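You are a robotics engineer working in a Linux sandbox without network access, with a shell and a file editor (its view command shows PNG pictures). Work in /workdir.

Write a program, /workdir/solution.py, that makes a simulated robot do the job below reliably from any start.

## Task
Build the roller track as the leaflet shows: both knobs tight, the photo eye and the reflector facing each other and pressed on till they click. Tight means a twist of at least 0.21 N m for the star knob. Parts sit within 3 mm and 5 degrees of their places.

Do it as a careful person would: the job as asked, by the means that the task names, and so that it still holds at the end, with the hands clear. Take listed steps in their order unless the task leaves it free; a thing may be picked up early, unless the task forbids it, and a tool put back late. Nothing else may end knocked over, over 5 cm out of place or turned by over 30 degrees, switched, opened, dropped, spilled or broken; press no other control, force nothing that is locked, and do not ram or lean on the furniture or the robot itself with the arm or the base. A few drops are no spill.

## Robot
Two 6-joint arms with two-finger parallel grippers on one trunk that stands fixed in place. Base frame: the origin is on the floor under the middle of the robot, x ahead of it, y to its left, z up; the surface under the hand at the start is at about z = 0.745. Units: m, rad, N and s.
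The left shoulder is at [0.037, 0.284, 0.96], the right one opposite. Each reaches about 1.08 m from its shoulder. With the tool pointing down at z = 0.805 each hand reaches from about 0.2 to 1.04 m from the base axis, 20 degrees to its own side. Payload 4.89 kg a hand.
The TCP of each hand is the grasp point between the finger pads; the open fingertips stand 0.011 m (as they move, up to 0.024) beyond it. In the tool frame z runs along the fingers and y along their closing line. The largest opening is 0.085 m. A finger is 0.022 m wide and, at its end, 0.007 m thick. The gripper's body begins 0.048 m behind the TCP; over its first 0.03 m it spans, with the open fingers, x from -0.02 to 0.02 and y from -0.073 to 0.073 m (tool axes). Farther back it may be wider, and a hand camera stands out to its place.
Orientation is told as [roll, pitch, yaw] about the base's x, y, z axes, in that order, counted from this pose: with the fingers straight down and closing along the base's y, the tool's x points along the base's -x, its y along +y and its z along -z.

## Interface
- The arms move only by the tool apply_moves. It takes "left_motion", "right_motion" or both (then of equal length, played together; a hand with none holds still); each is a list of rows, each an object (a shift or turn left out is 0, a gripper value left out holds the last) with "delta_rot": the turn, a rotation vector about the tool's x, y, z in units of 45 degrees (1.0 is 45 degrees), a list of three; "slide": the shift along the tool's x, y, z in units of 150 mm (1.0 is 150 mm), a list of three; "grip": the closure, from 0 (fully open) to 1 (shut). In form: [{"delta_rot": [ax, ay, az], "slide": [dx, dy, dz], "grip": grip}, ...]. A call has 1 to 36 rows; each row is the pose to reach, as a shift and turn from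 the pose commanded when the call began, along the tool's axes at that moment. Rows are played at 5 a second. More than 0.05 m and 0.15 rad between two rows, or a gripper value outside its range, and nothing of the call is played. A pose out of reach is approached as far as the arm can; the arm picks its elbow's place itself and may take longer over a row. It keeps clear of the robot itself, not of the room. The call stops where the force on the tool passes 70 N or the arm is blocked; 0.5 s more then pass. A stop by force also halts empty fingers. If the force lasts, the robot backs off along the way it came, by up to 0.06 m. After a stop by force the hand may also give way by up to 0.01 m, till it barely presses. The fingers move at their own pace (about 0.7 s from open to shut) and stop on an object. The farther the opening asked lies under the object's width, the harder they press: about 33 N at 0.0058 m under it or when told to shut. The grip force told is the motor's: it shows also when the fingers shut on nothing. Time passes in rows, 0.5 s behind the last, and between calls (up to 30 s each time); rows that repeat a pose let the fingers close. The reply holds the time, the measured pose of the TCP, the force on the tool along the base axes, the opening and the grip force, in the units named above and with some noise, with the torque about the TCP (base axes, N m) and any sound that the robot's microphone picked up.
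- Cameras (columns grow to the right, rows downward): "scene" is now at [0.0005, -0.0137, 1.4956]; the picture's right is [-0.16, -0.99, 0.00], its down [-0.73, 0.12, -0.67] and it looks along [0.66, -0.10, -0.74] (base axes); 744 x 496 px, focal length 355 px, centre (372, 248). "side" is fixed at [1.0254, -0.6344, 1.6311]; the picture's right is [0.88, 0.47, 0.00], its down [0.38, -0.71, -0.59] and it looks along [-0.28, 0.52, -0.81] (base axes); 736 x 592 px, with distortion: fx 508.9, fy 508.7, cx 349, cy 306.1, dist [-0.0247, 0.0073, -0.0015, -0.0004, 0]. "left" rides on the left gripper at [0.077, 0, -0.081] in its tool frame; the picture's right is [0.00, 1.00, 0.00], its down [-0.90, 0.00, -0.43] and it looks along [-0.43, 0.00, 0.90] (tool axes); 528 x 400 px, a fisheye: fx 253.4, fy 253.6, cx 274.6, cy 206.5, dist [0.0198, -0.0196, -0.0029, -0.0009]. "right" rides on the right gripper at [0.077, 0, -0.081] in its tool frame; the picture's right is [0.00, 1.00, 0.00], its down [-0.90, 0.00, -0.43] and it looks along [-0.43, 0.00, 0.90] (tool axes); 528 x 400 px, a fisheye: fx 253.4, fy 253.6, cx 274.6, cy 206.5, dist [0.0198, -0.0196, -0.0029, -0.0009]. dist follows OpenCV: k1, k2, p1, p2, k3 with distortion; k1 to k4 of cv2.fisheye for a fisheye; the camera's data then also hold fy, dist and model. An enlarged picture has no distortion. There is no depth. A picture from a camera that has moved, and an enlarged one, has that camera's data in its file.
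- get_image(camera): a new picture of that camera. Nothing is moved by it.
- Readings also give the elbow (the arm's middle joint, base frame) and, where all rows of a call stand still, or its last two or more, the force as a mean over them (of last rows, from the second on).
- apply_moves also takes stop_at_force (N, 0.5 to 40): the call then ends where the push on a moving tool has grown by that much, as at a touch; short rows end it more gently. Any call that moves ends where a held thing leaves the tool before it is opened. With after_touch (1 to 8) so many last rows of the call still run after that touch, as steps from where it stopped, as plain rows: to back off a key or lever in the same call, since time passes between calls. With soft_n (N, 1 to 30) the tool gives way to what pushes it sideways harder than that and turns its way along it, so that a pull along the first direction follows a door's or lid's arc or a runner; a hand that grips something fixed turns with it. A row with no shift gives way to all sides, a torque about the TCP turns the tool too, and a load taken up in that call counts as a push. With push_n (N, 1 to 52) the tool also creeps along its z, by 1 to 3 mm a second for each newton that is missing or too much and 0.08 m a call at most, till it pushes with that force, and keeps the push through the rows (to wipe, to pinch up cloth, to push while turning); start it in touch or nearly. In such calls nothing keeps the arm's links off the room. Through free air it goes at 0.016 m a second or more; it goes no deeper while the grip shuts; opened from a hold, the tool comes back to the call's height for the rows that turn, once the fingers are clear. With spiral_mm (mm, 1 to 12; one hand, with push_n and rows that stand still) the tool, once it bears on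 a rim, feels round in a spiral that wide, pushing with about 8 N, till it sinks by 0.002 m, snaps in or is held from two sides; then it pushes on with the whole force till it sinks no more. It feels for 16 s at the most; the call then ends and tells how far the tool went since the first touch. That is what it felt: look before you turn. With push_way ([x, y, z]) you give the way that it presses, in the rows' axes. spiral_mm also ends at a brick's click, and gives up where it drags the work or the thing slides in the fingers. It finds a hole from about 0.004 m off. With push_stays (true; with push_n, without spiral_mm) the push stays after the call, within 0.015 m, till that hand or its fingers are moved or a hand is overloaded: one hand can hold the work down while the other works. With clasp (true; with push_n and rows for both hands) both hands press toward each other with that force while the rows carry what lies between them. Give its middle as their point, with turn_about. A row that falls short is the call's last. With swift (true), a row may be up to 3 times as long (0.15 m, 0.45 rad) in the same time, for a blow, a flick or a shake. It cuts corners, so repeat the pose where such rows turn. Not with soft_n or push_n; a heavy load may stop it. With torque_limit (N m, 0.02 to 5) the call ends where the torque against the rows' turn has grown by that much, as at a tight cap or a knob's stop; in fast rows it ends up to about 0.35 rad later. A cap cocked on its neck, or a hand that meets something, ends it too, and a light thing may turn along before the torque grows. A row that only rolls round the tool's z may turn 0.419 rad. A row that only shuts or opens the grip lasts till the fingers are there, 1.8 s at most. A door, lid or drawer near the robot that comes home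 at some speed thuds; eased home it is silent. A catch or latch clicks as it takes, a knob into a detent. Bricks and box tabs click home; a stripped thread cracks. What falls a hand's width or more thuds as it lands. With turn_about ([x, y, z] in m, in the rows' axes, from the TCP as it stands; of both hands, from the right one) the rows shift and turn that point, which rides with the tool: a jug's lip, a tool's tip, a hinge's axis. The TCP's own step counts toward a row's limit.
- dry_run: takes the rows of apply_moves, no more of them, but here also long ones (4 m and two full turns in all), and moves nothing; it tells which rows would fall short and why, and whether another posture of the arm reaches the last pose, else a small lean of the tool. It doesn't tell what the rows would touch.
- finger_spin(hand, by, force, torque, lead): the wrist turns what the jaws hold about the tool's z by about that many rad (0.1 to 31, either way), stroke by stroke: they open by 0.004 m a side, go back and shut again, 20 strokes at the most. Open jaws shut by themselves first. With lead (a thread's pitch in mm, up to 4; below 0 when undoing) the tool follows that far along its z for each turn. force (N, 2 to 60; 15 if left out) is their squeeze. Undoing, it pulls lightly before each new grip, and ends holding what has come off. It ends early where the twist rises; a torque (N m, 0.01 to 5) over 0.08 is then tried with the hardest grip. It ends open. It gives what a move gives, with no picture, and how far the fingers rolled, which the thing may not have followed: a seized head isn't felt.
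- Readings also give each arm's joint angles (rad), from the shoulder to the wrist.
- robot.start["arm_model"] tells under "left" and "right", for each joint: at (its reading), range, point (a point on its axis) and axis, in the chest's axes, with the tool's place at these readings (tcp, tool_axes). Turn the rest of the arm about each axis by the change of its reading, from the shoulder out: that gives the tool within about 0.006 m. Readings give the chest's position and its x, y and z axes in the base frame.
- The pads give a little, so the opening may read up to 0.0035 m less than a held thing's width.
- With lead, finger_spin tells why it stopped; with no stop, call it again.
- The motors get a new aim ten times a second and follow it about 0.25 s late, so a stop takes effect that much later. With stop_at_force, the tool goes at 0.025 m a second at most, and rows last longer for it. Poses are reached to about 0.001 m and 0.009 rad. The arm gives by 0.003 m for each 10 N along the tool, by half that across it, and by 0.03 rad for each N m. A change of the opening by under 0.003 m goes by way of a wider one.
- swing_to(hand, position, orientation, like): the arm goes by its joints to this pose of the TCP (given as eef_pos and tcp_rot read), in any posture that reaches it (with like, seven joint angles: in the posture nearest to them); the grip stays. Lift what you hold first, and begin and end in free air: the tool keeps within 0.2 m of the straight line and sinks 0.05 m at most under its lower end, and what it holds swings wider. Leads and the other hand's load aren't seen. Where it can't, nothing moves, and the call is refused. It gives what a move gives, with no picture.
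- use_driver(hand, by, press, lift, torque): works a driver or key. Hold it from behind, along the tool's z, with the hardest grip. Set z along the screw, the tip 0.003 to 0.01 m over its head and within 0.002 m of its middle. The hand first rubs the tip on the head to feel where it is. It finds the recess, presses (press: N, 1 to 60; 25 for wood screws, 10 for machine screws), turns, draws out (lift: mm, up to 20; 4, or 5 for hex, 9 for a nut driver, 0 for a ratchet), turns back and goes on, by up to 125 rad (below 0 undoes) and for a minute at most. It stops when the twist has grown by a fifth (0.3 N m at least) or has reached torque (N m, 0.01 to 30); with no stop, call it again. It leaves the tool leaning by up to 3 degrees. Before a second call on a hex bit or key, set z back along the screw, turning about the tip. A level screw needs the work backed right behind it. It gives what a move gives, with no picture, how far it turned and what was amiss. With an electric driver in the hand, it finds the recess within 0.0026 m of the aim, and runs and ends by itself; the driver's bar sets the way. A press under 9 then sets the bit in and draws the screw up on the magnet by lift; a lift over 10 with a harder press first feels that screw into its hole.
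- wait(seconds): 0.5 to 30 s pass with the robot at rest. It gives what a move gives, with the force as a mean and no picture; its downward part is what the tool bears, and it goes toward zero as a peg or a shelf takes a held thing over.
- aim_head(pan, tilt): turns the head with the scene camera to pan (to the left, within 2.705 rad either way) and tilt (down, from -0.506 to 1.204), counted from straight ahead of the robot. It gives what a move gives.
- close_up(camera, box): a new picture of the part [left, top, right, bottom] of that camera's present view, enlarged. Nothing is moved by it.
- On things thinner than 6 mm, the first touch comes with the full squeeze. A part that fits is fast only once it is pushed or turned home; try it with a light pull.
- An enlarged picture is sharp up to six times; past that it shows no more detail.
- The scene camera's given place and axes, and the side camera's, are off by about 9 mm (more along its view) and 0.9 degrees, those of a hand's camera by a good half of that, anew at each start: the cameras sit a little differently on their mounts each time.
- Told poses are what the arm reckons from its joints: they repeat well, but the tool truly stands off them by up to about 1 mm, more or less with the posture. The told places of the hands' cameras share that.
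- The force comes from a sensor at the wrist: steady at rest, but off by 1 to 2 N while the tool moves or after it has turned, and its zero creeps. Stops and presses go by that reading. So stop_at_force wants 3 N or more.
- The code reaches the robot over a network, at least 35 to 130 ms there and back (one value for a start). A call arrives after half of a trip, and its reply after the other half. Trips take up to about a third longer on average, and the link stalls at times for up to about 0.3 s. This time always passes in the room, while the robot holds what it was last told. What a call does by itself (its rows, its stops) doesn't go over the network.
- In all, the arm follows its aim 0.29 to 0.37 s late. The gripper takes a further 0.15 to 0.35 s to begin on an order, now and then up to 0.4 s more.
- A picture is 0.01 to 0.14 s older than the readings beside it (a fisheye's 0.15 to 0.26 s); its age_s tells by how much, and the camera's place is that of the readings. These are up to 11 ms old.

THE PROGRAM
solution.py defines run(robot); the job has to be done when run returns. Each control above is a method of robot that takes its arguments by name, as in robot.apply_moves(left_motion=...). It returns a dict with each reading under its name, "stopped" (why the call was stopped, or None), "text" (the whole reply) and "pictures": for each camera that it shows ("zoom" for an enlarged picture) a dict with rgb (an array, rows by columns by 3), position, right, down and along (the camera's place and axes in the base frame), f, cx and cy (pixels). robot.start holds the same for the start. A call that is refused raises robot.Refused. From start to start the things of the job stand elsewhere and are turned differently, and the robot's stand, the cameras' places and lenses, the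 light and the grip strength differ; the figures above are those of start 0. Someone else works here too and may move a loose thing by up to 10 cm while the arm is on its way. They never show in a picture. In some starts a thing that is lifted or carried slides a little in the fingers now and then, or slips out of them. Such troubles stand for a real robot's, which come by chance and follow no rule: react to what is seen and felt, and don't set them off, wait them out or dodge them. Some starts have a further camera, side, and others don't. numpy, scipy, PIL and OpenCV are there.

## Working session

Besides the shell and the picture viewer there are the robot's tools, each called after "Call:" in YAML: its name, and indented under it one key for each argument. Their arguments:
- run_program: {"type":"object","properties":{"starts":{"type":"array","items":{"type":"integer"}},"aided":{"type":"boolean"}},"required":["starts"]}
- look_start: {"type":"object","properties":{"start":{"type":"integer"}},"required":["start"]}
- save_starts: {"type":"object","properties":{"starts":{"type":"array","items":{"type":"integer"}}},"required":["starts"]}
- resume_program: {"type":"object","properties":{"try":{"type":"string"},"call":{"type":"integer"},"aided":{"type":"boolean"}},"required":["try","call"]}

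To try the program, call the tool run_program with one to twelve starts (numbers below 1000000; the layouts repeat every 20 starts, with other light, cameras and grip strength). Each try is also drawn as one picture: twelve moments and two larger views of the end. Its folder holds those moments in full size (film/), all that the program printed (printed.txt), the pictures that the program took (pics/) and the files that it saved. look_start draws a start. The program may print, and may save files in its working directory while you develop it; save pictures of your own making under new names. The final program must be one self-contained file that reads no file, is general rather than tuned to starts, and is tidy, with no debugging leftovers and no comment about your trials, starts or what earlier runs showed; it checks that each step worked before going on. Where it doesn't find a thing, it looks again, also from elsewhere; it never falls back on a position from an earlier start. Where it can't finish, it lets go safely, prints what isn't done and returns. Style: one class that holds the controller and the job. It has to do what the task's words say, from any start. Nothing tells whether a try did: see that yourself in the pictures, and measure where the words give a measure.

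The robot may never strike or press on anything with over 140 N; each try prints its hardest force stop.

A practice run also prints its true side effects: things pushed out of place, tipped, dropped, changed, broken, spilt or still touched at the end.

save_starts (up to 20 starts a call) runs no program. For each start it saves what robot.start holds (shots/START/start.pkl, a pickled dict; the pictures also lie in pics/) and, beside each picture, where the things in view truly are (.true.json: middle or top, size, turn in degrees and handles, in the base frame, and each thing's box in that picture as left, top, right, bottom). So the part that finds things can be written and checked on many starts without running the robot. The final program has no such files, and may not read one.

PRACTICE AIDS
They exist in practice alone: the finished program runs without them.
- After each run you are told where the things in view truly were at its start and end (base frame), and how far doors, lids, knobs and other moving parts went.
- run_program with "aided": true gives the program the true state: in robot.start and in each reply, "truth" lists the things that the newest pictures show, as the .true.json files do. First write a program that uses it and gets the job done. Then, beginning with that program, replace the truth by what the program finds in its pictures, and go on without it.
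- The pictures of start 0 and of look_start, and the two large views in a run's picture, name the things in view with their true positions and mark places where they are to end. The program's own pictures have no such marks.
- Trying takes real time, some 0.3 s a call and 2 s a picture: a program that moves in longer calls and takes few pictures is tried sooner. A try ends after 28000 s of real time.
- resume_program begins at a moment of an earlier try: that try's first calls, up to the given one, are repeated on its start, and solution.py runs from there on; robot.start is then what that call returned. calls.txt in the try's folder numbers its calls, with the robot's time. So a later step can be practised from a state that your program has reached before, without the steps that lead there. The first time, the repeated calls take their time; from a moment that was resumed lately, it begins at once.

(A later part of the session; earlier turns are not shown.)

```bash
cd /workdir && cat > dev/ins.py <<'E'
"""ins.py RUN kinds [all] : one line per insert"""
import sys,glob,re
kinds=sys.argv[2].split(',')
for d in sorted(glob.glob(f'/workdir/runs/{sys.argv[1]}*')):
    L=open(d+'/dev.txt').read().split('\n'); i=0
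    for i,l in enumerate(L):
        if l.startswith('> insert'):
            j=i+1
            while j<len(L) and not L[j].startswith(('< LEFT','! insert')): j+=1
            if j>=len(L): continue
            B=L[i:j]; fits=[b for b in B if 'fit ' in b]; kind=fits[0].split()[1] if fits else '?'
            if kind not in kinds: continue
            rows=[b for b in B if 'stop_at_force' in b]; P=[[float(x) for x in re.search(r'\} \(([^)]*)\)',r).group(1).split()] for r in rows]
            left=float(L[j].split()[-1]) if 'LEFT' in L[j] else None
            st=[round(p[2]-P[-1][2]+(left or 0),1) for p,r in zip(P,rows) if 'stopped' in r]
            if len(sys.argv)<4 and len(st)<=1 and left is not None and left<3: continue
            dx=[round(P[-1][k]-P[0][k],1) for k in (0,1)] if P else None
            print(d[-7:],re.search(r'#(\d+) (\w)',B[1]).groups(),kind,'LEFT',left,'stops',st,'dxy',dx,*[re.search(r'd\(.*\)',x).group(0)+x.split()[-2] for x in fits[:2] if 'None' not in x])
E
python3 dev/ins.py 013 frame,rail all | cut -c1-200
```

```text
start21 ('49', 'l') frame LEFT 0.4 stops [0.4] dxy [0.7, 0.6] d(0.1 -0.6 0.4)(0.05 -0.25 0.04)m1.34 d(0.1 -0.5 0.4)(0.17 -0.25 0.03)m1.37
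start21 ('68', 'r') frame LEFT 0.6 stops [0.6] dxy [0.2, 0.0] d(0.3 -0.4 0.1)(0.01 -0.18 -0.06)m1.37 d(0.3 -0.4 0.1)(0.04 -0.18 -0.06)m1.38
start21 ('181', 'l') rail LEFT -0.1 stops [-0.1] dxy [0.4, -0.8] d(0.3 0.7 0.0)(-0.01 0.43 -0.28)m1.39 d(0.3 0.8 0.7)(-0.06 0.09 -0.23)m1.40
start21 ('228', 'r') rail LEFT -0.2 stops [-0.2] dxy [0.0, -0.3] d(-0.1 -0.6 -0.0)(0.00 -0.06 0.02)m1.44 d(-0.0 -0.6 -0.2)(-0.00 -0.17 0.02)m1.45
start22 ('46', 'r') frame LEFT 0.5 stops [0.5] dxy [1.0, -0.7] d(0.3 0.3 0.4)(-0.01 0.08 0.02)m1.47 d(0.3 0.3 0.5)(-0.02 0.08 0.02)m1.50
start22 ('64', 'r') frame LEFT 0.1 stops [0.1] dxy [0.0, -0.5] d(-0.0 0.4 0.4)(-0.02 0.09 0.02)m1.43 d(-0.0 0.3 0.5)(-0.04 0.09 0.02)m1.46
start22 ('200', 'l') rail LEFT -0.0 stops [0.0] dxy [0.4, 0.3] d(0.5 -0.1 -0.0)(0.00 -0.02 -0.04)m1.40 d(0.5 -0.1 -0.0)(0.01 -0.01 -0.04)m1.41
start22 ('219', 'r') rail LEFT -0.1 stops [-0.1] dxy [0.3, -0.2] d(-0.5 -0.5 0.0)(0.01 -0.03 0.00)m1.39 d(-0.5 -0.4 0.2)(0.04 0.05 -0.00)m1.40
start24 ('47', 'r') frame LEFT 1.0 stops [1.0] dxy [-0.1, 0.1] d(0.2 0.0 0.8)(-0.01 -0.32 0.04)m1.33 d(0.2 0.0 1.0)(-0.01 -0.24 0.04)m1.46
start24 ('63', 'r') frame LEFT 42.3 stops [42.3, 42.3, 42.3, 42.3] dxy [0.3, 0.6] d(-0.0 -0.0 0.8)(0.01 0.48 -0.04)m1.36 d(-0.0 -0.0 1.0)(0.05 0.45 -0.05)m1.48
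start24 ('100', 'l') frame LEFT None stops [] dxy None d(-0.4 1.2 0.0)(-0.04 -0.19 0.00)m0.48 d(6.2 0.2 14.3)(0.19 -7.22 -0.48)m0.63
start24 ('132', 'r') frame LEFT None stops [] dxy None d(-0.4 -0.0 0.8)(-0.00 -0.39 -0.05)m1.36 d(-0.4 -0.1 1.0)(-0.02 -0.35 -0.04)m1.46
start25 ('46', 'r') frame LEFT 1.1 stops [1.1] dxy [0.3, 0.7] d(-0.4 -0.3 0.1)(0.02 -0.12 0.01)m1.36 d(-0.4 -0.2 0.1)(0.09 -0.13 0.02)m1.34
start25 ('62', 'r') frame LEFT 0.6 stops [0.6] dxy [0.3, -0.1] d(0.2 0.3 0.3)(-0.02 0.15 -0.09)m1.42 d(0.2 0.3 0.3)(-0.11 0.18 -0.09)m1.44
start25 ('178', 'l') rail LEFT -0.1 stops [-0.1] dxy [-0.6, -0.1] d(0.2 -0.1 -0.1)(0.00 -0.15 -0.02)m1.36 d(0.2 -0.1 -0.8)(0.02 -0.56 -0.01)m1.38
start25 ('199', 'r') rail LEFT -0.5 stops [-0.5] dxy [-0.1, -0.2] d(-0.8 -0.3 -0.1)(0.01 0.29 -0.04)m1.37 d(-0.1 -0.3 -0.8)(0.03 -0.26 -0.04)m1.41
start27 ('46', 'r') frame LEFT 0.8 stops [0.8] dxy [0.4, 0.0] d(0.3 0.2 0.4)(0.01 0.02 -0.07)m1.42 d(0.3 0.2 0.5)(0.05 0.03 -0.05)m1.43
start27 ('62', 'r') frame LEFT -0.1 stops [-0.1] dxy [0.0, 0.2] d(0.5 0.3 0.5)(-0.00 0.08 -0.08)m1.41 d(0.5 0.3 0.6)(-0.01 0.10 -0.07)m1.44
start27 ('173', 'l') rail LEFT 21.1 stops [21.1] dxy [-0.7, -0.3] d(0.1 -0.4 -0.0)(0.01 0.10 -0.01)m1.39 d(0.0 -0.4 -0.3)(0.04 0.23 -0.01)m1.40
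start27 ('179', 'l') rail LEFT -1.0 stops [-1.0] dxy [0.2, 0.4] d(0.1 0.0 0.0)(0.00 -0.69 0.02)m1.41 d(0.2 0.0 0.5)(0.01 -0.98 0.02)m1.42
start27 ('198', 'r') rail LEFT 13.1 stops [13.1, 13.1, 13.0, 13.1] dxy [0.6, 0.0] d(0.3 0.2 0.0)(-0.00 -0.14 -0.11)m1.38 d(0.2 0.1 0.3)(-0.03 0.03 -0.08)m1.39
start27 ('208', 'r') rail LEFT 12.6 stops [15.3, 12.6, 12.6, 12.6] dxy [0.2, -0.2] d(0.3 -0.2 0.0)(0.01 -1.79 0.13)m1.28 d(0.8 0.1 -2.7)(-0.01 -3.75 -0.09)m1.38
start27 ('218', 'r') rail LEFT -0.7 stops [-0.7] dxy [0.3, -0.2] d(0.1 -0.3 0.0)(0.02 -2.24 0.14)m1.28 d(0.7 0.1 -2.5)(-0.01 -3.89 -0.05)m1.41
start28 ('46', 'r') frame LEFT 0.6 stops [0.6] dxy [-0.1, 0.0] d(-0.6 -0.1 0.4)(-0.00 -0.02 0.16)m1.28 d(-0.7 -0.1 0.5)(0.03 0.07 0.14)m1.30
start28 ('62', 'r') frame LEFT -0.4 stops [-0.4] dxy [0.1, -0.2] d(-0.3 -0.1 0.5)(-0.00 -0.15 0.11)m1.26 d(-0.5 -0.1 0.7)(0.03 -0.00 0.11)m1.32
start28 ('172', 'r') rail LEFT 24.1 stops [24.1] dxy [0.4, -0.4] d(0.3 0.1 -0.0)(-0.00 -0.16 0.27)m1.29 d(0.5 -0.0 -1.6)(-0.00 -0.91 0.34)m1.35
start28 ('178', 'r') rail LEFT -0.3 stops [] dxy [0.2, -0.3] d(-0.0 -0.0 -0.0)(-0.00 -0.10 0.03)m1.30 d(0.2 -0.1 -1.6)(0.01 -0.83 0.09)m1.35
start28 ('194', 'r') rail LEFT -0.8 stops [-0.8] dxy [0.2, -0.2] d(0.4 0.1 -0.0)(0.00 -0.30 0.02)m1.29 d(0.6 -0.0 -1.5)(0.05 -1.00 0.06)m1.35
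start30 ('46', 'r') frame LEFT 4.5 stops [4.5] dxy [-0.1, -0.4] d(-0.0 0.2 0.6)(-0.00 0.24 -0.11)m1.32 d(-0.0 0.2 0.7)(-0.04 0.26 -0.07)m1.37
start30 ('55', 'r') frame LEFT 1.7 stops [1.7] dxy [0.1, -0.5] d(-0.0 0.0 0.1)(0.00 -0.01 0.08)m1.35 d(-0.0 0.0 0.1)(-0.03 -0.01 0.12)m1.34
start30 ('72', 'r') frame LEFT 62.7 stops [62.7] dxy [-0.4, 0.2] d(0.1 0.1 0.6)(-0.00 0.31 -0.06)m1.29 d(0.0 0.1 0.8)(-0.07 0.33 -0.02)m1.36
start30 ('79', 'r') frame LEFT 57.9 stops [57.9] dxy [-0.4, 0.3] d(0.0 0.0 0.1)(0.00 -0.11 0.02)m1.37 d(0.0 0.0 0.1)(-0.03 -0.11 0.06)m1.37
start30 ('85', 'r') frame LEFT 0.5 stops [0.5] dxy [-0.6, 0.3] d(0.0 -0.0 0.0)(0.00 -0.02 0.01)m1.36 d(0.0 0.0 0.0)(-0.02 -0.01 0.04)m1.36
start30 ('198', 'l') rail LEFT 0.5 stops [0.5] dxy [0.2, -0.6] d(-0.1 -1.0 0.0)(0.01 -0.39 -0.21)m1.40 d(-0.2 -0.9 0.6)(0.07 -0.14 -0.20)m1.43
start30 ('220', 'r') rail LEFT 1.8 stops [1.8] dxy [0.8, 0.1] d(-0.3 -0.2 0.1)(0.01 -0.57 0.04)m1.35 d(-0.6 -0.2 1.9)(0.00 0.27 0.04)m1.41
start31 ('46', 'r') frame LEFT 0.8 stops [0.8] dxy [0.6, 0.0] d(-0.1 0.2 0.0)(-0.01 -0.12 -0.15)m1.38 d(-0.1 0.1 0.1)(-0.04 -0.12 -0.14)m1.38
start31 ('62', 'r') frame LEFT 63.1 stops [63.1] dxy [0.2, -0.2] d(-0.1 -0.0 0.3)(0.01 0.10 -0.05)m1.36 d(-0.1 -0.0 0.4)(0.04 0.06 -0.05)m1.38
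start31 ('68', 'r') frame LEFT 0.3 stops [0.3] dxy [0.4, -0.3] d(0.0 0.0 0.1)(0.01 -0.04 0.01)m1.36 d(0.0 0.0 0.1)(0.06 -0.05 0.01)m1.37
start31 ('206', 'r') rail LEFT -0.0 stops [0.0] dxy [0.2, -0.5] d(-0.3 0.1 -0.0)(-0.00 -0.12 0.12)m1.23 d(-0.2 0.1 -0.4)(0.00 -0.31 0.13)m1.27
start31 ('251', 'l') rail LEFT 0.2 stops [0.2] dxy [0.5, -0.4] d(0.4 -0.2 -0.0)(-0.00 -0.19 -0.01)m1.28 d(0.4 -0.1 -0.2)(-0.01 -0.28 -0.02)m1.29
start32 ('46', 'r') frame LEFT 0.7 stops [0.7] dxy [0.5, 0.4] d(-0.3 -0.1 0.5)(-0.01 -0.04 -0.06)m1.33 d(-0.3 -0.1 0.7)(-0.06 -0.00 -0.05)m1.36
start32 ('63', 'r') frame LEFT 11.1 stops [41.8, 41.4, 17.2, 11.1] dxy [-0.4, -0.3] d(0.4 0.1 0.5)(0.01 0.15 0.09)m1.34 d(0.4 0.1 0.5)(0.02 0.17 0.10)m1.36
start32 ('74', 'r') frame LEFT 0.2 stops [0.2] dxy [0.5, -0.3] d(0.7 0.0 0.1)(0.01 -2.18 -0.01)m1.33 d(0.7 0.0 0.2)(0.05 -2.20 0.01)m1.33
start32 ('237', 'r') rail LEFT -0.9 stops [-0.9] dxy [0.1, -0.2] d(0.0 0.0 -0.0)(-0.00 -0.37 -0.13)m1.37 d(0.1 0.1 -0.6)(-0.02 -0.69 -0.17)m1.38
start32 ('287', 'l') rail LEFT 28.4 stops [28.4] dxy [0.0, -0.3] d(-0.1 -0.2 0.0)(0.00 0.46 -0.22)m1.39 d(-0.1 -0.3 -0.0)(0.01 0.55 -0.24)m1.39
start32 ('296', 'l') rail LEFT 20.8 stops [20.8] dxy [-0.6, -0.2] d(-0.0 -0.0 0.0)(-0.00 0.04 -0.04)m1.38 d(0.0 -0.0 0.4)(-0.01 -0.15 -0.03)m1.39
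start32 ('302', 'l') rail LEFT -0.5 stops [-0.5] dxy [-0.3, 0.7] d(-0.0 -0.0 -0.0)(0.00 -0.14 -0.01)m1.37 d(-0.1 -0.0 -0.4)(-0.00 0.01 -0.03)m1.38
start34 ('46', 'r') frame LEFT 3.4 stops [3.4] dxy [0.1, 0.4] d(-0.1 0.1 0.1)(-0.01 0.21 -0.05)m1.27 d(-0.1 0.1 0.2)(0.05 0.21 -0.05)m1.23
start34 ('54', 'r') frame LEFT 1.3 stops [1.3] dxy [0.3, 0.5] d(0.8 -0.2 -0.1)(-0.25 -1.41 -0.06)m1.18 d(0.0 -0.3 -2.5)(-0.48 -0.01 -0.05)m1.31
start34 ('71', 'r') frame LEFT -0.0 stops [0.0] dxy [0.1, -0.2] d(0.2 -0.2 0.2)(-0.12 0.22 0.19)m1.33 d(0.2 -0.2 0.3)(-0.19 0.17 0.19)m1.31
```

```bash
cd /workdir && python3 dev/ins.py 013 roller,stop | cut -c1-200; python3 dev/ins.py 013 knob,eye,reflector all | cut -c1-170
```

```text
start32 ('171', 'l') stop LEFT 32.7 stops [32.7] dxy [-0.1, -0.1] d(-0.1 -0.4 -0.0)(0.05 0.20 -0.06)m1.35 d(-0.4 -0.4 0.0)(0.06 0.45 -0.09)m1.37
start32 ('178', 'l') stop LEFT 32.6 stops [32.6] dxy [-0.2, 0.2] d(-0.1 -0.0 -0.0)(0.01 0.13 -0.00)m1.33 d(-0.3 -0.0 0.0)(0.01 0.30 -0.01)m1.34
start32 ('184', 'l') stop LEFT 32.7 stops [32.7] dxy [-0.1, 0.1] d(-0.1 -0.0 0.0)(-0.01 0.07 0.02)m1.33 d(-0.2 0.0 0.1)(-0.00 0.19 0.03)m1.33
start34 ('165', 'l') roller LEFT 23.3 stops [23.3] dxy [0.0, 0.0] d(-0.2 0.2 0.1)(-0.00 0.29 -0.19)m1.07 d(-0.4 0.2 -0.0)(0.05 0.59 -0.21)m1.12
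start34 ('172', 'l') roller LEFT 23.2 stops [23.2] dxy [0.0, 0.0] d(-0.3 -0.0 -0.1)(0.00 -0.34 -0.12)m1.11 d(-0.2 -0.0 -0.1)(0.00 -0.58 -0.13)m1.14
start34 ('177', 'l') roller LEFT 22.7 stops [22.7] dxy [0.0, 0.0] d(-0.0 -0.0 -0.1)(0.01 -0.22 -0.00)m1.12 d(0.1 -0.0 0.1)(0.04 -0.42 -0.01)m1.14
start34 ('249', 'r') roller LEFT 23.2 stops [23.2] dxy [0.0, 0.0] d(-0.2 -0.1 0.0)(0.02 -0.27 -0.04)m0.93 d(0.9 0.1 -1.2)(-0.01 -1.35 -0.11)m1.07
start34 ('254', 'r') roller LEFT 23.1 stops [23.1] dxy [0.0, 0.0] d(0.1 0.0 -0.0)(-0.00 0.16 0.02)m1.06 d(-0.0 0.0 0.1)(0.01 0.29 0.02)m1.06
start34 ('259', 'r') roller LEFT 23.0 stops [23.0] dxy [0.0, 0.0] d(0.0 0.0 -0.0)(-0.00 0.15 -0.00)m1.10 d(-0.1 0.0 0.1)(-0.02 0.29 0.01)m1.11
start34 ('297', 'r') roller LEFT 23.0 stops [23.0] dxy [0.0, 0.0] d(-0.3 -0.0 0.3)(0.01 0.29 0.05)m0.92 d(0.8 -0.0 1.7)(0.01 -0.48 0.02)m1.09
start34 ('303', 'r') roller LEFT 22.6 stops [22.6] dxy [0.0, 0.0] d(-0.1 -0.0 -0.0)(0.00 -0.22 0.05)m1.09 d(-0.0 0.0 0.1)(0.04 -0.38 0.02)m1.10
start34 ('308', 'r') roller LEFT 23.0 stops [23.0] dxy [0.0, 0.0] d(-0.0 0.0 -0.0)(0.00 -0.26 -0.02)m1.07 d(0.1 0.0 0.2)(0.01 -0.49 -0.04)m1.09
start21 ('245', 'r') knob LEFT 6.4 stops [6.4] dxy [0.2, 0.0] d(0.1 0.4 -0.1)(-0.07 0.06 0.00)m1.08 d(-0.0 0.3 -0.0)(-0.33 0.29 0.02)m1.11
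start21 ('263', 'r') knob LEFT 5.8 stops [5.8] dxy [-0.3, 0.0] d(0.2 0.3 0.1)(0.06 -0.01 -0.00)m1.20 d(0.1 0.4 0.3)(0.33 0.17 -0.02)m1.22
start21 ('281', 'r') eye LEFT -0.9 stops [-0.9] dxy [-0.4, 0.3] d(0.3 0.5 -0.0)(-0.07 -0.07 -0.01)m1.07 d(1.1 0.5 -1.3)(0.12 -0.28 0.01)m1.19
start21 ('303', 'l') reflector LEFT 1.3 stops [1.3] dxy [0.0, -0.5] d(0.7 -0.4 0.1)(-0.01 0.19 0.15)m0.99 d(0.9 -5.5 -2.6)(-2.67 0.10 0.38)m1.08
start22 ('266', 'l') knob LEFT 6.2 stops [6.2] dxy [-0.2, 0.5] d(0.3 0.2 0.0)(-0.05 0.05 0.00)m1.28 d(0.2 0.1 0.1)(-0.26 0.26 0.02)m1.30
start22 ('283', 'l') knob LEFT 6.3 stops [6.3] dxy [-0.2, 0.4] d(-0.2 -0.2 0.0)(0.02 -0.03 -0.00)m1.10 d(0.0 -0.2 0.2)(0.11 -0.40 -0.01)m1.11
start22 ('301', 'l') eye LEFT -1.1 stops [-1.1] dxy [0.4, 1.0] d(0.8 0.3 -0.1)(-0.14 -0.21 0.06)m1.06 d(1.8 0.1 -1.5)(-0.36 -0.21 0.39)m1.23
start22 ('316', 'l') reflector LEFT -1.3 stops [-1.3] dxy [0.7, -0.5] d(-0.3 -0.2 -0.1)(0.17 0.12 -0.07)m0.85 d(1.5 0.3 -4.6)(0.10 3.00 0.04)m1.30
start25 ('265', 'l') knob LEFT 5.9 stops [5.9] dxy [-0.6, 0.0] d(0.2 0.3 0.1)(-0.13 -0.04 -0.00)m1.27 d(0.0 0.1 0.3)(-0.90 -0.12 0.00)m1.35
start25 ('282', 'l') knob LEFT 5.9 stops [5.9] dxy [0.0, -0.4] d(-0.3 -0.1 0.1)(-0.06 -0.04 -0.00)m1.05 d(-0.0 -0.2 0.4)(-0.51 -0.38 -0.00)m1.07
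start25 ('303', 'r') eye LEFT -0.6 stops [-0.6] dxy [-0.8, 0.2] d(-0.2 0.3 -0.1)(-0.02 0.08 -0.01)m1.17 d(0.2 0.2 -1.1)(-0.39 0.87 0.11)m1.29
start25 ('317', 'r') reflector LEFT -0.5 stops [-0.5] dxy [0.8, 0.9] d(-0.7 0.6 -0.0)(-0.10 -0.08 -0.04)m1.00 d(0.7 0.4 -0.9)(-0.32 -1.63 -0.11)m1.33
start27 ('234', 'r') knob LEFT 4.9 stops [4.9] dxy [-1.1, -0.6] d(-0.0 -0.3 0.1)(-0.04 -0.02 -0.00)m1.12 d(-0.3 -0.4 0.5)(-0.32 0.20 0.01)m1.14
start27 ('253', 'r') knob LEFT 6.2 stops [6.2] dxy [0.0, -0.1] d(-0.3 0.3 0.0)(0.06 0.01 -0.00)m0.97 d(-0.2 0.4 0.2)(0.48 0.06 -0.01)m1.00
start27 ('277', 'l') eye LEFT -1.2 stops [-1.2] dxy [-0.6, -0.6] d(-1.0 -0.6 -0.1)(0.01 0.01 -0.00)m0.72 d(1.3 -0.4 -12.5)(0.13 -0.49 0.19)m1.33
start27 ('292', 'l') reflector LEFT -0.9 stops [-0.9] dxy [-1.0, 1.6] d(1.1 -0.4 -0.3)(0.09 -0.04 -0.07)m1.11 d(1.4 -0.3 -0.8)(0.32 1.11 0.11)m1.21
start28 ('210', 'r') knob LEFT 6.0 stops [6.0] dxy [-0.1, 0.4] d(0.1 0.0 0.1)(0.05 -0.04 0.00)m0.98 d(0.3 -0.2 0.4)(0.06 -0.52 0.01)m1.01
start28 ('253', 'l') knob LEFT 6.0 stops [6.0] dxy [0.2, 0.4] d(-0.1 0.0 -0.1)(-0.06 -0.02 0.00)m1.08 d(-0.4 -0.1 -0.4)(-0.44 0.15 -0.01)m1.10
start28 ('271', 'l') eye LEFT 9.2 stops [9.2] dxy [1.6, -0.2] d(0.1 -0.0 -0.1)(-0.05 0.14 0.05)m1.11 d(0.9 0.1 -1.9)(0.02 0.96 0.16)m1.30
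start28 ('286', 'l') reflector LEFT -1.3 stops [-1.3] dxy [-0.6, -0.3] d(1.0 -0.2 -0.2)(0.12 -0.11 -0.06)m0.94 d(2.2 -0.0 -2.3)(-0.10 0.28 -0.06)m1.16
start30 ('240', 'r') knob LEFT 6.1 stops [6.1] dxy [0.2, 0.1] d(0.4 0.2 0.1)(-0.05 0.03 -0.00)m1.13 d(0.1 0.2 0.4)(-0.37 0.53 0.00)m1.15
start30 ('257', 'r') knob LEFT 5.5 stops [5.5] dxy [0.4, 0.2] d(0.3 0.2 0.0)(-0.03 0.07 -0.00)m1.13 d(-0.1 0.2 0.4)(-0.19 0.77 -0.06)m1.17
start30 ('274', 'r') eye LEFT 0.0 stops [0.0] dxy [0.1, -0.5] d(1.2 0.2 0.0)(-0.04 0.15 -0.03)m1.18 d(1.5 0.1 -0.7)(-0.15 0.58 -0.21)m1.21
start30 ('290', 'r') reflector LEFT 0.1 stops [0.1] dxy [-0.2, -0.9] d(0.4 0.3 0.1)(-0.11 -0.01 0.07)m1.18 d(0.3 0.2 0.5)(-0.21 -2.03 0.38)m1.33
start31 ('269', 'l') knob LEFT 5.6 stops [5.6] dxy [-0.4, 0.1] d(0.0 -0.1 0.0)(-0.05 -0.03 -0.00)m1.00 d(0.4 -0.1 0.3)(-0.33 -0.42 -0.05)m1.02
start31 ('287', 'l') knob LEFT 4.8 stops [4.8] dxy [0.0, -0.6] d(0.3 0.2 -0.2)(0.01 0.04 0.00)m1.09 d(0.6 0.2 -0.6)(0.13 -0.10 0.01)m1.11
start31 ('304', 'l') eye LEFT -0.7 stops [-0.7] dxy [-0.6, -1.0] d(-0.9 -0.3 -0.1)(0.11 0.03 0.04)m1.03 d(-1.2 -0.1 -1.8)(-0.05 -1.61 -0.21)m1.19
start31 ('319', 'l') reflector LEFT -1.1 stops [-1.1] dxy [-1.7, -1.1] d(0.0 0.4 -0.1)(-0.08 0.02 0.04)m1.09 d(1.0 0.1 -1.9)(0.02 1.10 -0.20)m1.29
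start32 ('319', 'l') knob LEFT 5.9 stops [5.9] dxy [-0.2, 0.4] d(-0.7 -0.6 0.0)(0.02 -0.00 0.00)m1.14 d(-0.6 -0.5 0.2)(0.30 -0.13 0.01)m1.15
start32 ('338', 'l') knob LEFT 5.7 stops [5.7] dxy [-0.5, -0.2] d(-0.9 0.3 0.1)(0.06 0.01 0.00)m0.99 d(-0.3 0.3 0.8)(0.45 -0.48 -0.01)m1.04
start32 ('357', 'l') eye LEFT 0.0 stops [0.0] dxy [-0.3, -1.6] d(0.4 -0.3 0.0)(0.00 -0.21 0.02)m1.24 d(0.7 -0.2 -0.5)(0.33 1.24 -0.35)m1.37
start32 ('372', 'l') reflector LEFT -0.6 stops [-0.6] dxy [-1.0, -0.8] d(-0.5 0.4 -0.1)(-0.04 0.02 0.04)m1.15 d(-2.7 0.2 -1.7)(-0.04 1.41 0.15)m1.29
```

```bash
cd /workdir && grep -v "^<   " runs/013_start34/dev.txt | awk '/#13[0-9] /{p=1} /#172 /{p=0} p' | cut -c1-200; python3 dev/shots.py 013_start34 140-180 400
```

```text
  #130 l   (557.0 91.1 61.6) F(0.1 -0.3 0.2) T(0.03 0.02 -0.02) o31.6 g0 
  #131 l   (556.4 91.3 131.5) F(0.1 0.4 -0.8) T(-0.09 0.04 0.00) o31.6 g0 
  #132 l   (556.5 91.3 131.5) F(0.0 0.4 -0.7) T(-0.08 0.01 0.00) o31.6 g0 
> check roller  t=382
    fit track d(-0.2 0.0 0.4)(0.01 0.01 -0.01) e0.65 c0.83 m1.12 n1811
    fit roller d(-2.9 0.2 1.0)(0.05 -1.48 0.21) e0.73 c0.84 m1.27 n162
! check RuntimeError('the roller does not sit in its place')
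! build RuntimeError('the roller does not sit in its place')
> recover  t=382
  #134 l   (556.5 91.2 131.5) F(-0.1 0.2 -0.5) T(-0.05 -0.01 -0.01) o39.7 g0 
  #135 l   (556.3 91.4 201.8) F(0.1 0.2 -0.8) T(-0.05 0.03 -0.01) o39.7 g0 
> survey t=386
  #136 l   (486.8 463.7 353.9) F(1.3 -1.0 -0.6) T(0.08 0.31 -0.20) o85.3 g0 
  #137 l   (466.9 489.7 353.9) F(0.7 -0.9 -0.8) T(0.07 0.28 -0.25) o85.3 g0 
  #138 l   (470.0 490.2 354.0) F(1.0 -0.8 -0.6) T(0.03 0.30 -0.24) o85.3 g0 
  #140 l   (788.9 490.5 355.4) F(0.6 -1.1 -0.7) T(0.07 0.26 -0.25) o85.3 g0 
  #142 l   (740.1 180.2 355.9) F(1.2 -0.8 -0.7) T(0.03 0.35 -0.22) o85.3 g0 
  #144 l   (471.1 169.9 355.0) F(1.2 -1.0 -0.5) T(0.07 0.36 -0.24) o85.3 g0 
  #146 l   (399.1 779.7 403.3) F(1.3 -1.5 -0.4) T(0.12 0.42 -0.33) o85.3 g0 
  #147 l   (399.4 779.7 404.7) F(1.7 -1.2 -0.7) T(0.09 0.49 -0.34) o85.3 g0 
  #148 r   (469.8 -489.4 355.7) F(-3.7 -5.4 0.0) T(0.67 -0.39 0.03) o85.3 g0 
  #150 r   (790.1 -489.0 355.7) F(-3.7 -6.0 -1.2) T(0.75 -0.39 0.01) o85.3 g0 
  #152 r   (739.6 -180.1 356.2) F(-3.5 -5.8 -1.4) T(0.74 -0.36 0.00) o85.3 g0 
  #154 r   (469.9 -169.8 355.6) F(-1.9 -6.0 -0.7) T(0.77 -0.13 0.01) o85.3 g0 
< bed (557.9 112.0 745.0)(0.02 0.02 85.45) ['(-4.2 2.3 -6.4)(-0.38 -0.12 0.08)', '(-7.2 4.2 -4.0)(0.15 -0.11 -0.40)']
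> build roller  t=437
> pick roller  t=437
plan roller left (546.6 351.0 761.1)(-0.19 0.19 90.50) (0.0 0.0 15.8)(180.00 -0.00 0.00) o38 c0.45 
  #156 r   (400.3 -780.4 403.5) F(-1.5 -2.2 -0.3) T(0.28 -0.15 -0.02) o85.3 g0 
  #157 r   (400.5 -780.5 404.4) F(-1.8 -2.6 -0.9) T(0.31 -0.18 -0.02) o85.3 g0 
  #158 l   (546.9 350.4 154.7) F(0.4 0.0 0.5) T(-0.04 0.09 -0.07) o37.7 g0 
  #159 l   (547.0 350.7 112.7) F(0.1 0.3 0.5) T(-0.07 0.06 -0.08) o37.7 g0 
    fit roller d(0.1 -0.4 2.2)(-0.00 -1.69 -0.28) e0.66 c1.00 m1.25 n230
  #161 l   (547.1 350.4 70.0) F(0.2 0.3 0.3) T(-0.08 0.07 -0.08) o37.7 g0 
  #162 l  {'stop_at_force': 8} (547.6 350.6 34.9) F(0.0 0.0 -0.1) T(0.00 0.00 0.01) o37.7 g0 
  #163 l   (547.6 350.6 34.9) F(-0.1 0.0 -0.1) T(0.01 -0.03 0.00) o23.5 g24 
  #164 l   (547.3 350.6 64.6) F(-0.6 0.0 -1.5) T(0.00 -0.08 0.00) o23.5 g24 
> insert  t=480
  #165 l   (557.0 90.5 95.5) F(0.5 -0.7 -0.8) T(0.08 0.21 -0.15) o23.5 g24 
    fit roller d(-0.2 0.2 0.1)(-0.00 0.29 -0.19) e0.64 c0.65 m1.07 n201
    fit roller d(-0.4 0.2 -0.0)(0.05 0.59 -0.21) e0.64 c0.68 m1.12 n202
    fit track d(0.3 0.3 0.6)(-0.07 0.01 0.37) e0.63 c0.98 m1.12 n908
  #167 l   (557.1 91.4 87.1) F(0.7 -1.2 2.6) T(0.12 0.34 -0.17) o23.5 g24 
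  #168 l   (556.6 91.2 87.0) F(1.6 -1.3 4.7) T(0.16 0.42 -0.17) o23.5 g24 
  #169 l   (556.7 91.0 86.8) F(0.4 -1.0 7.0) T(0.19 0.52 -0.17) o23.5 g24 
  #170 l  {'stop_at_force': 6} (556.8 90.8 86.4) F(-0.2 0.0 1.2) T(-0.01 -0.04 0.00) o23.5 g24 stopped in row 3 (left hand): FORCE
< LEFT roller 23.3
  #171 l   (556.4 91.2 94.8) F(-0.3 0.1 -1.8) T(-0.03 -0.03 0.00) o23.5 g24 
> insert  t=493
```

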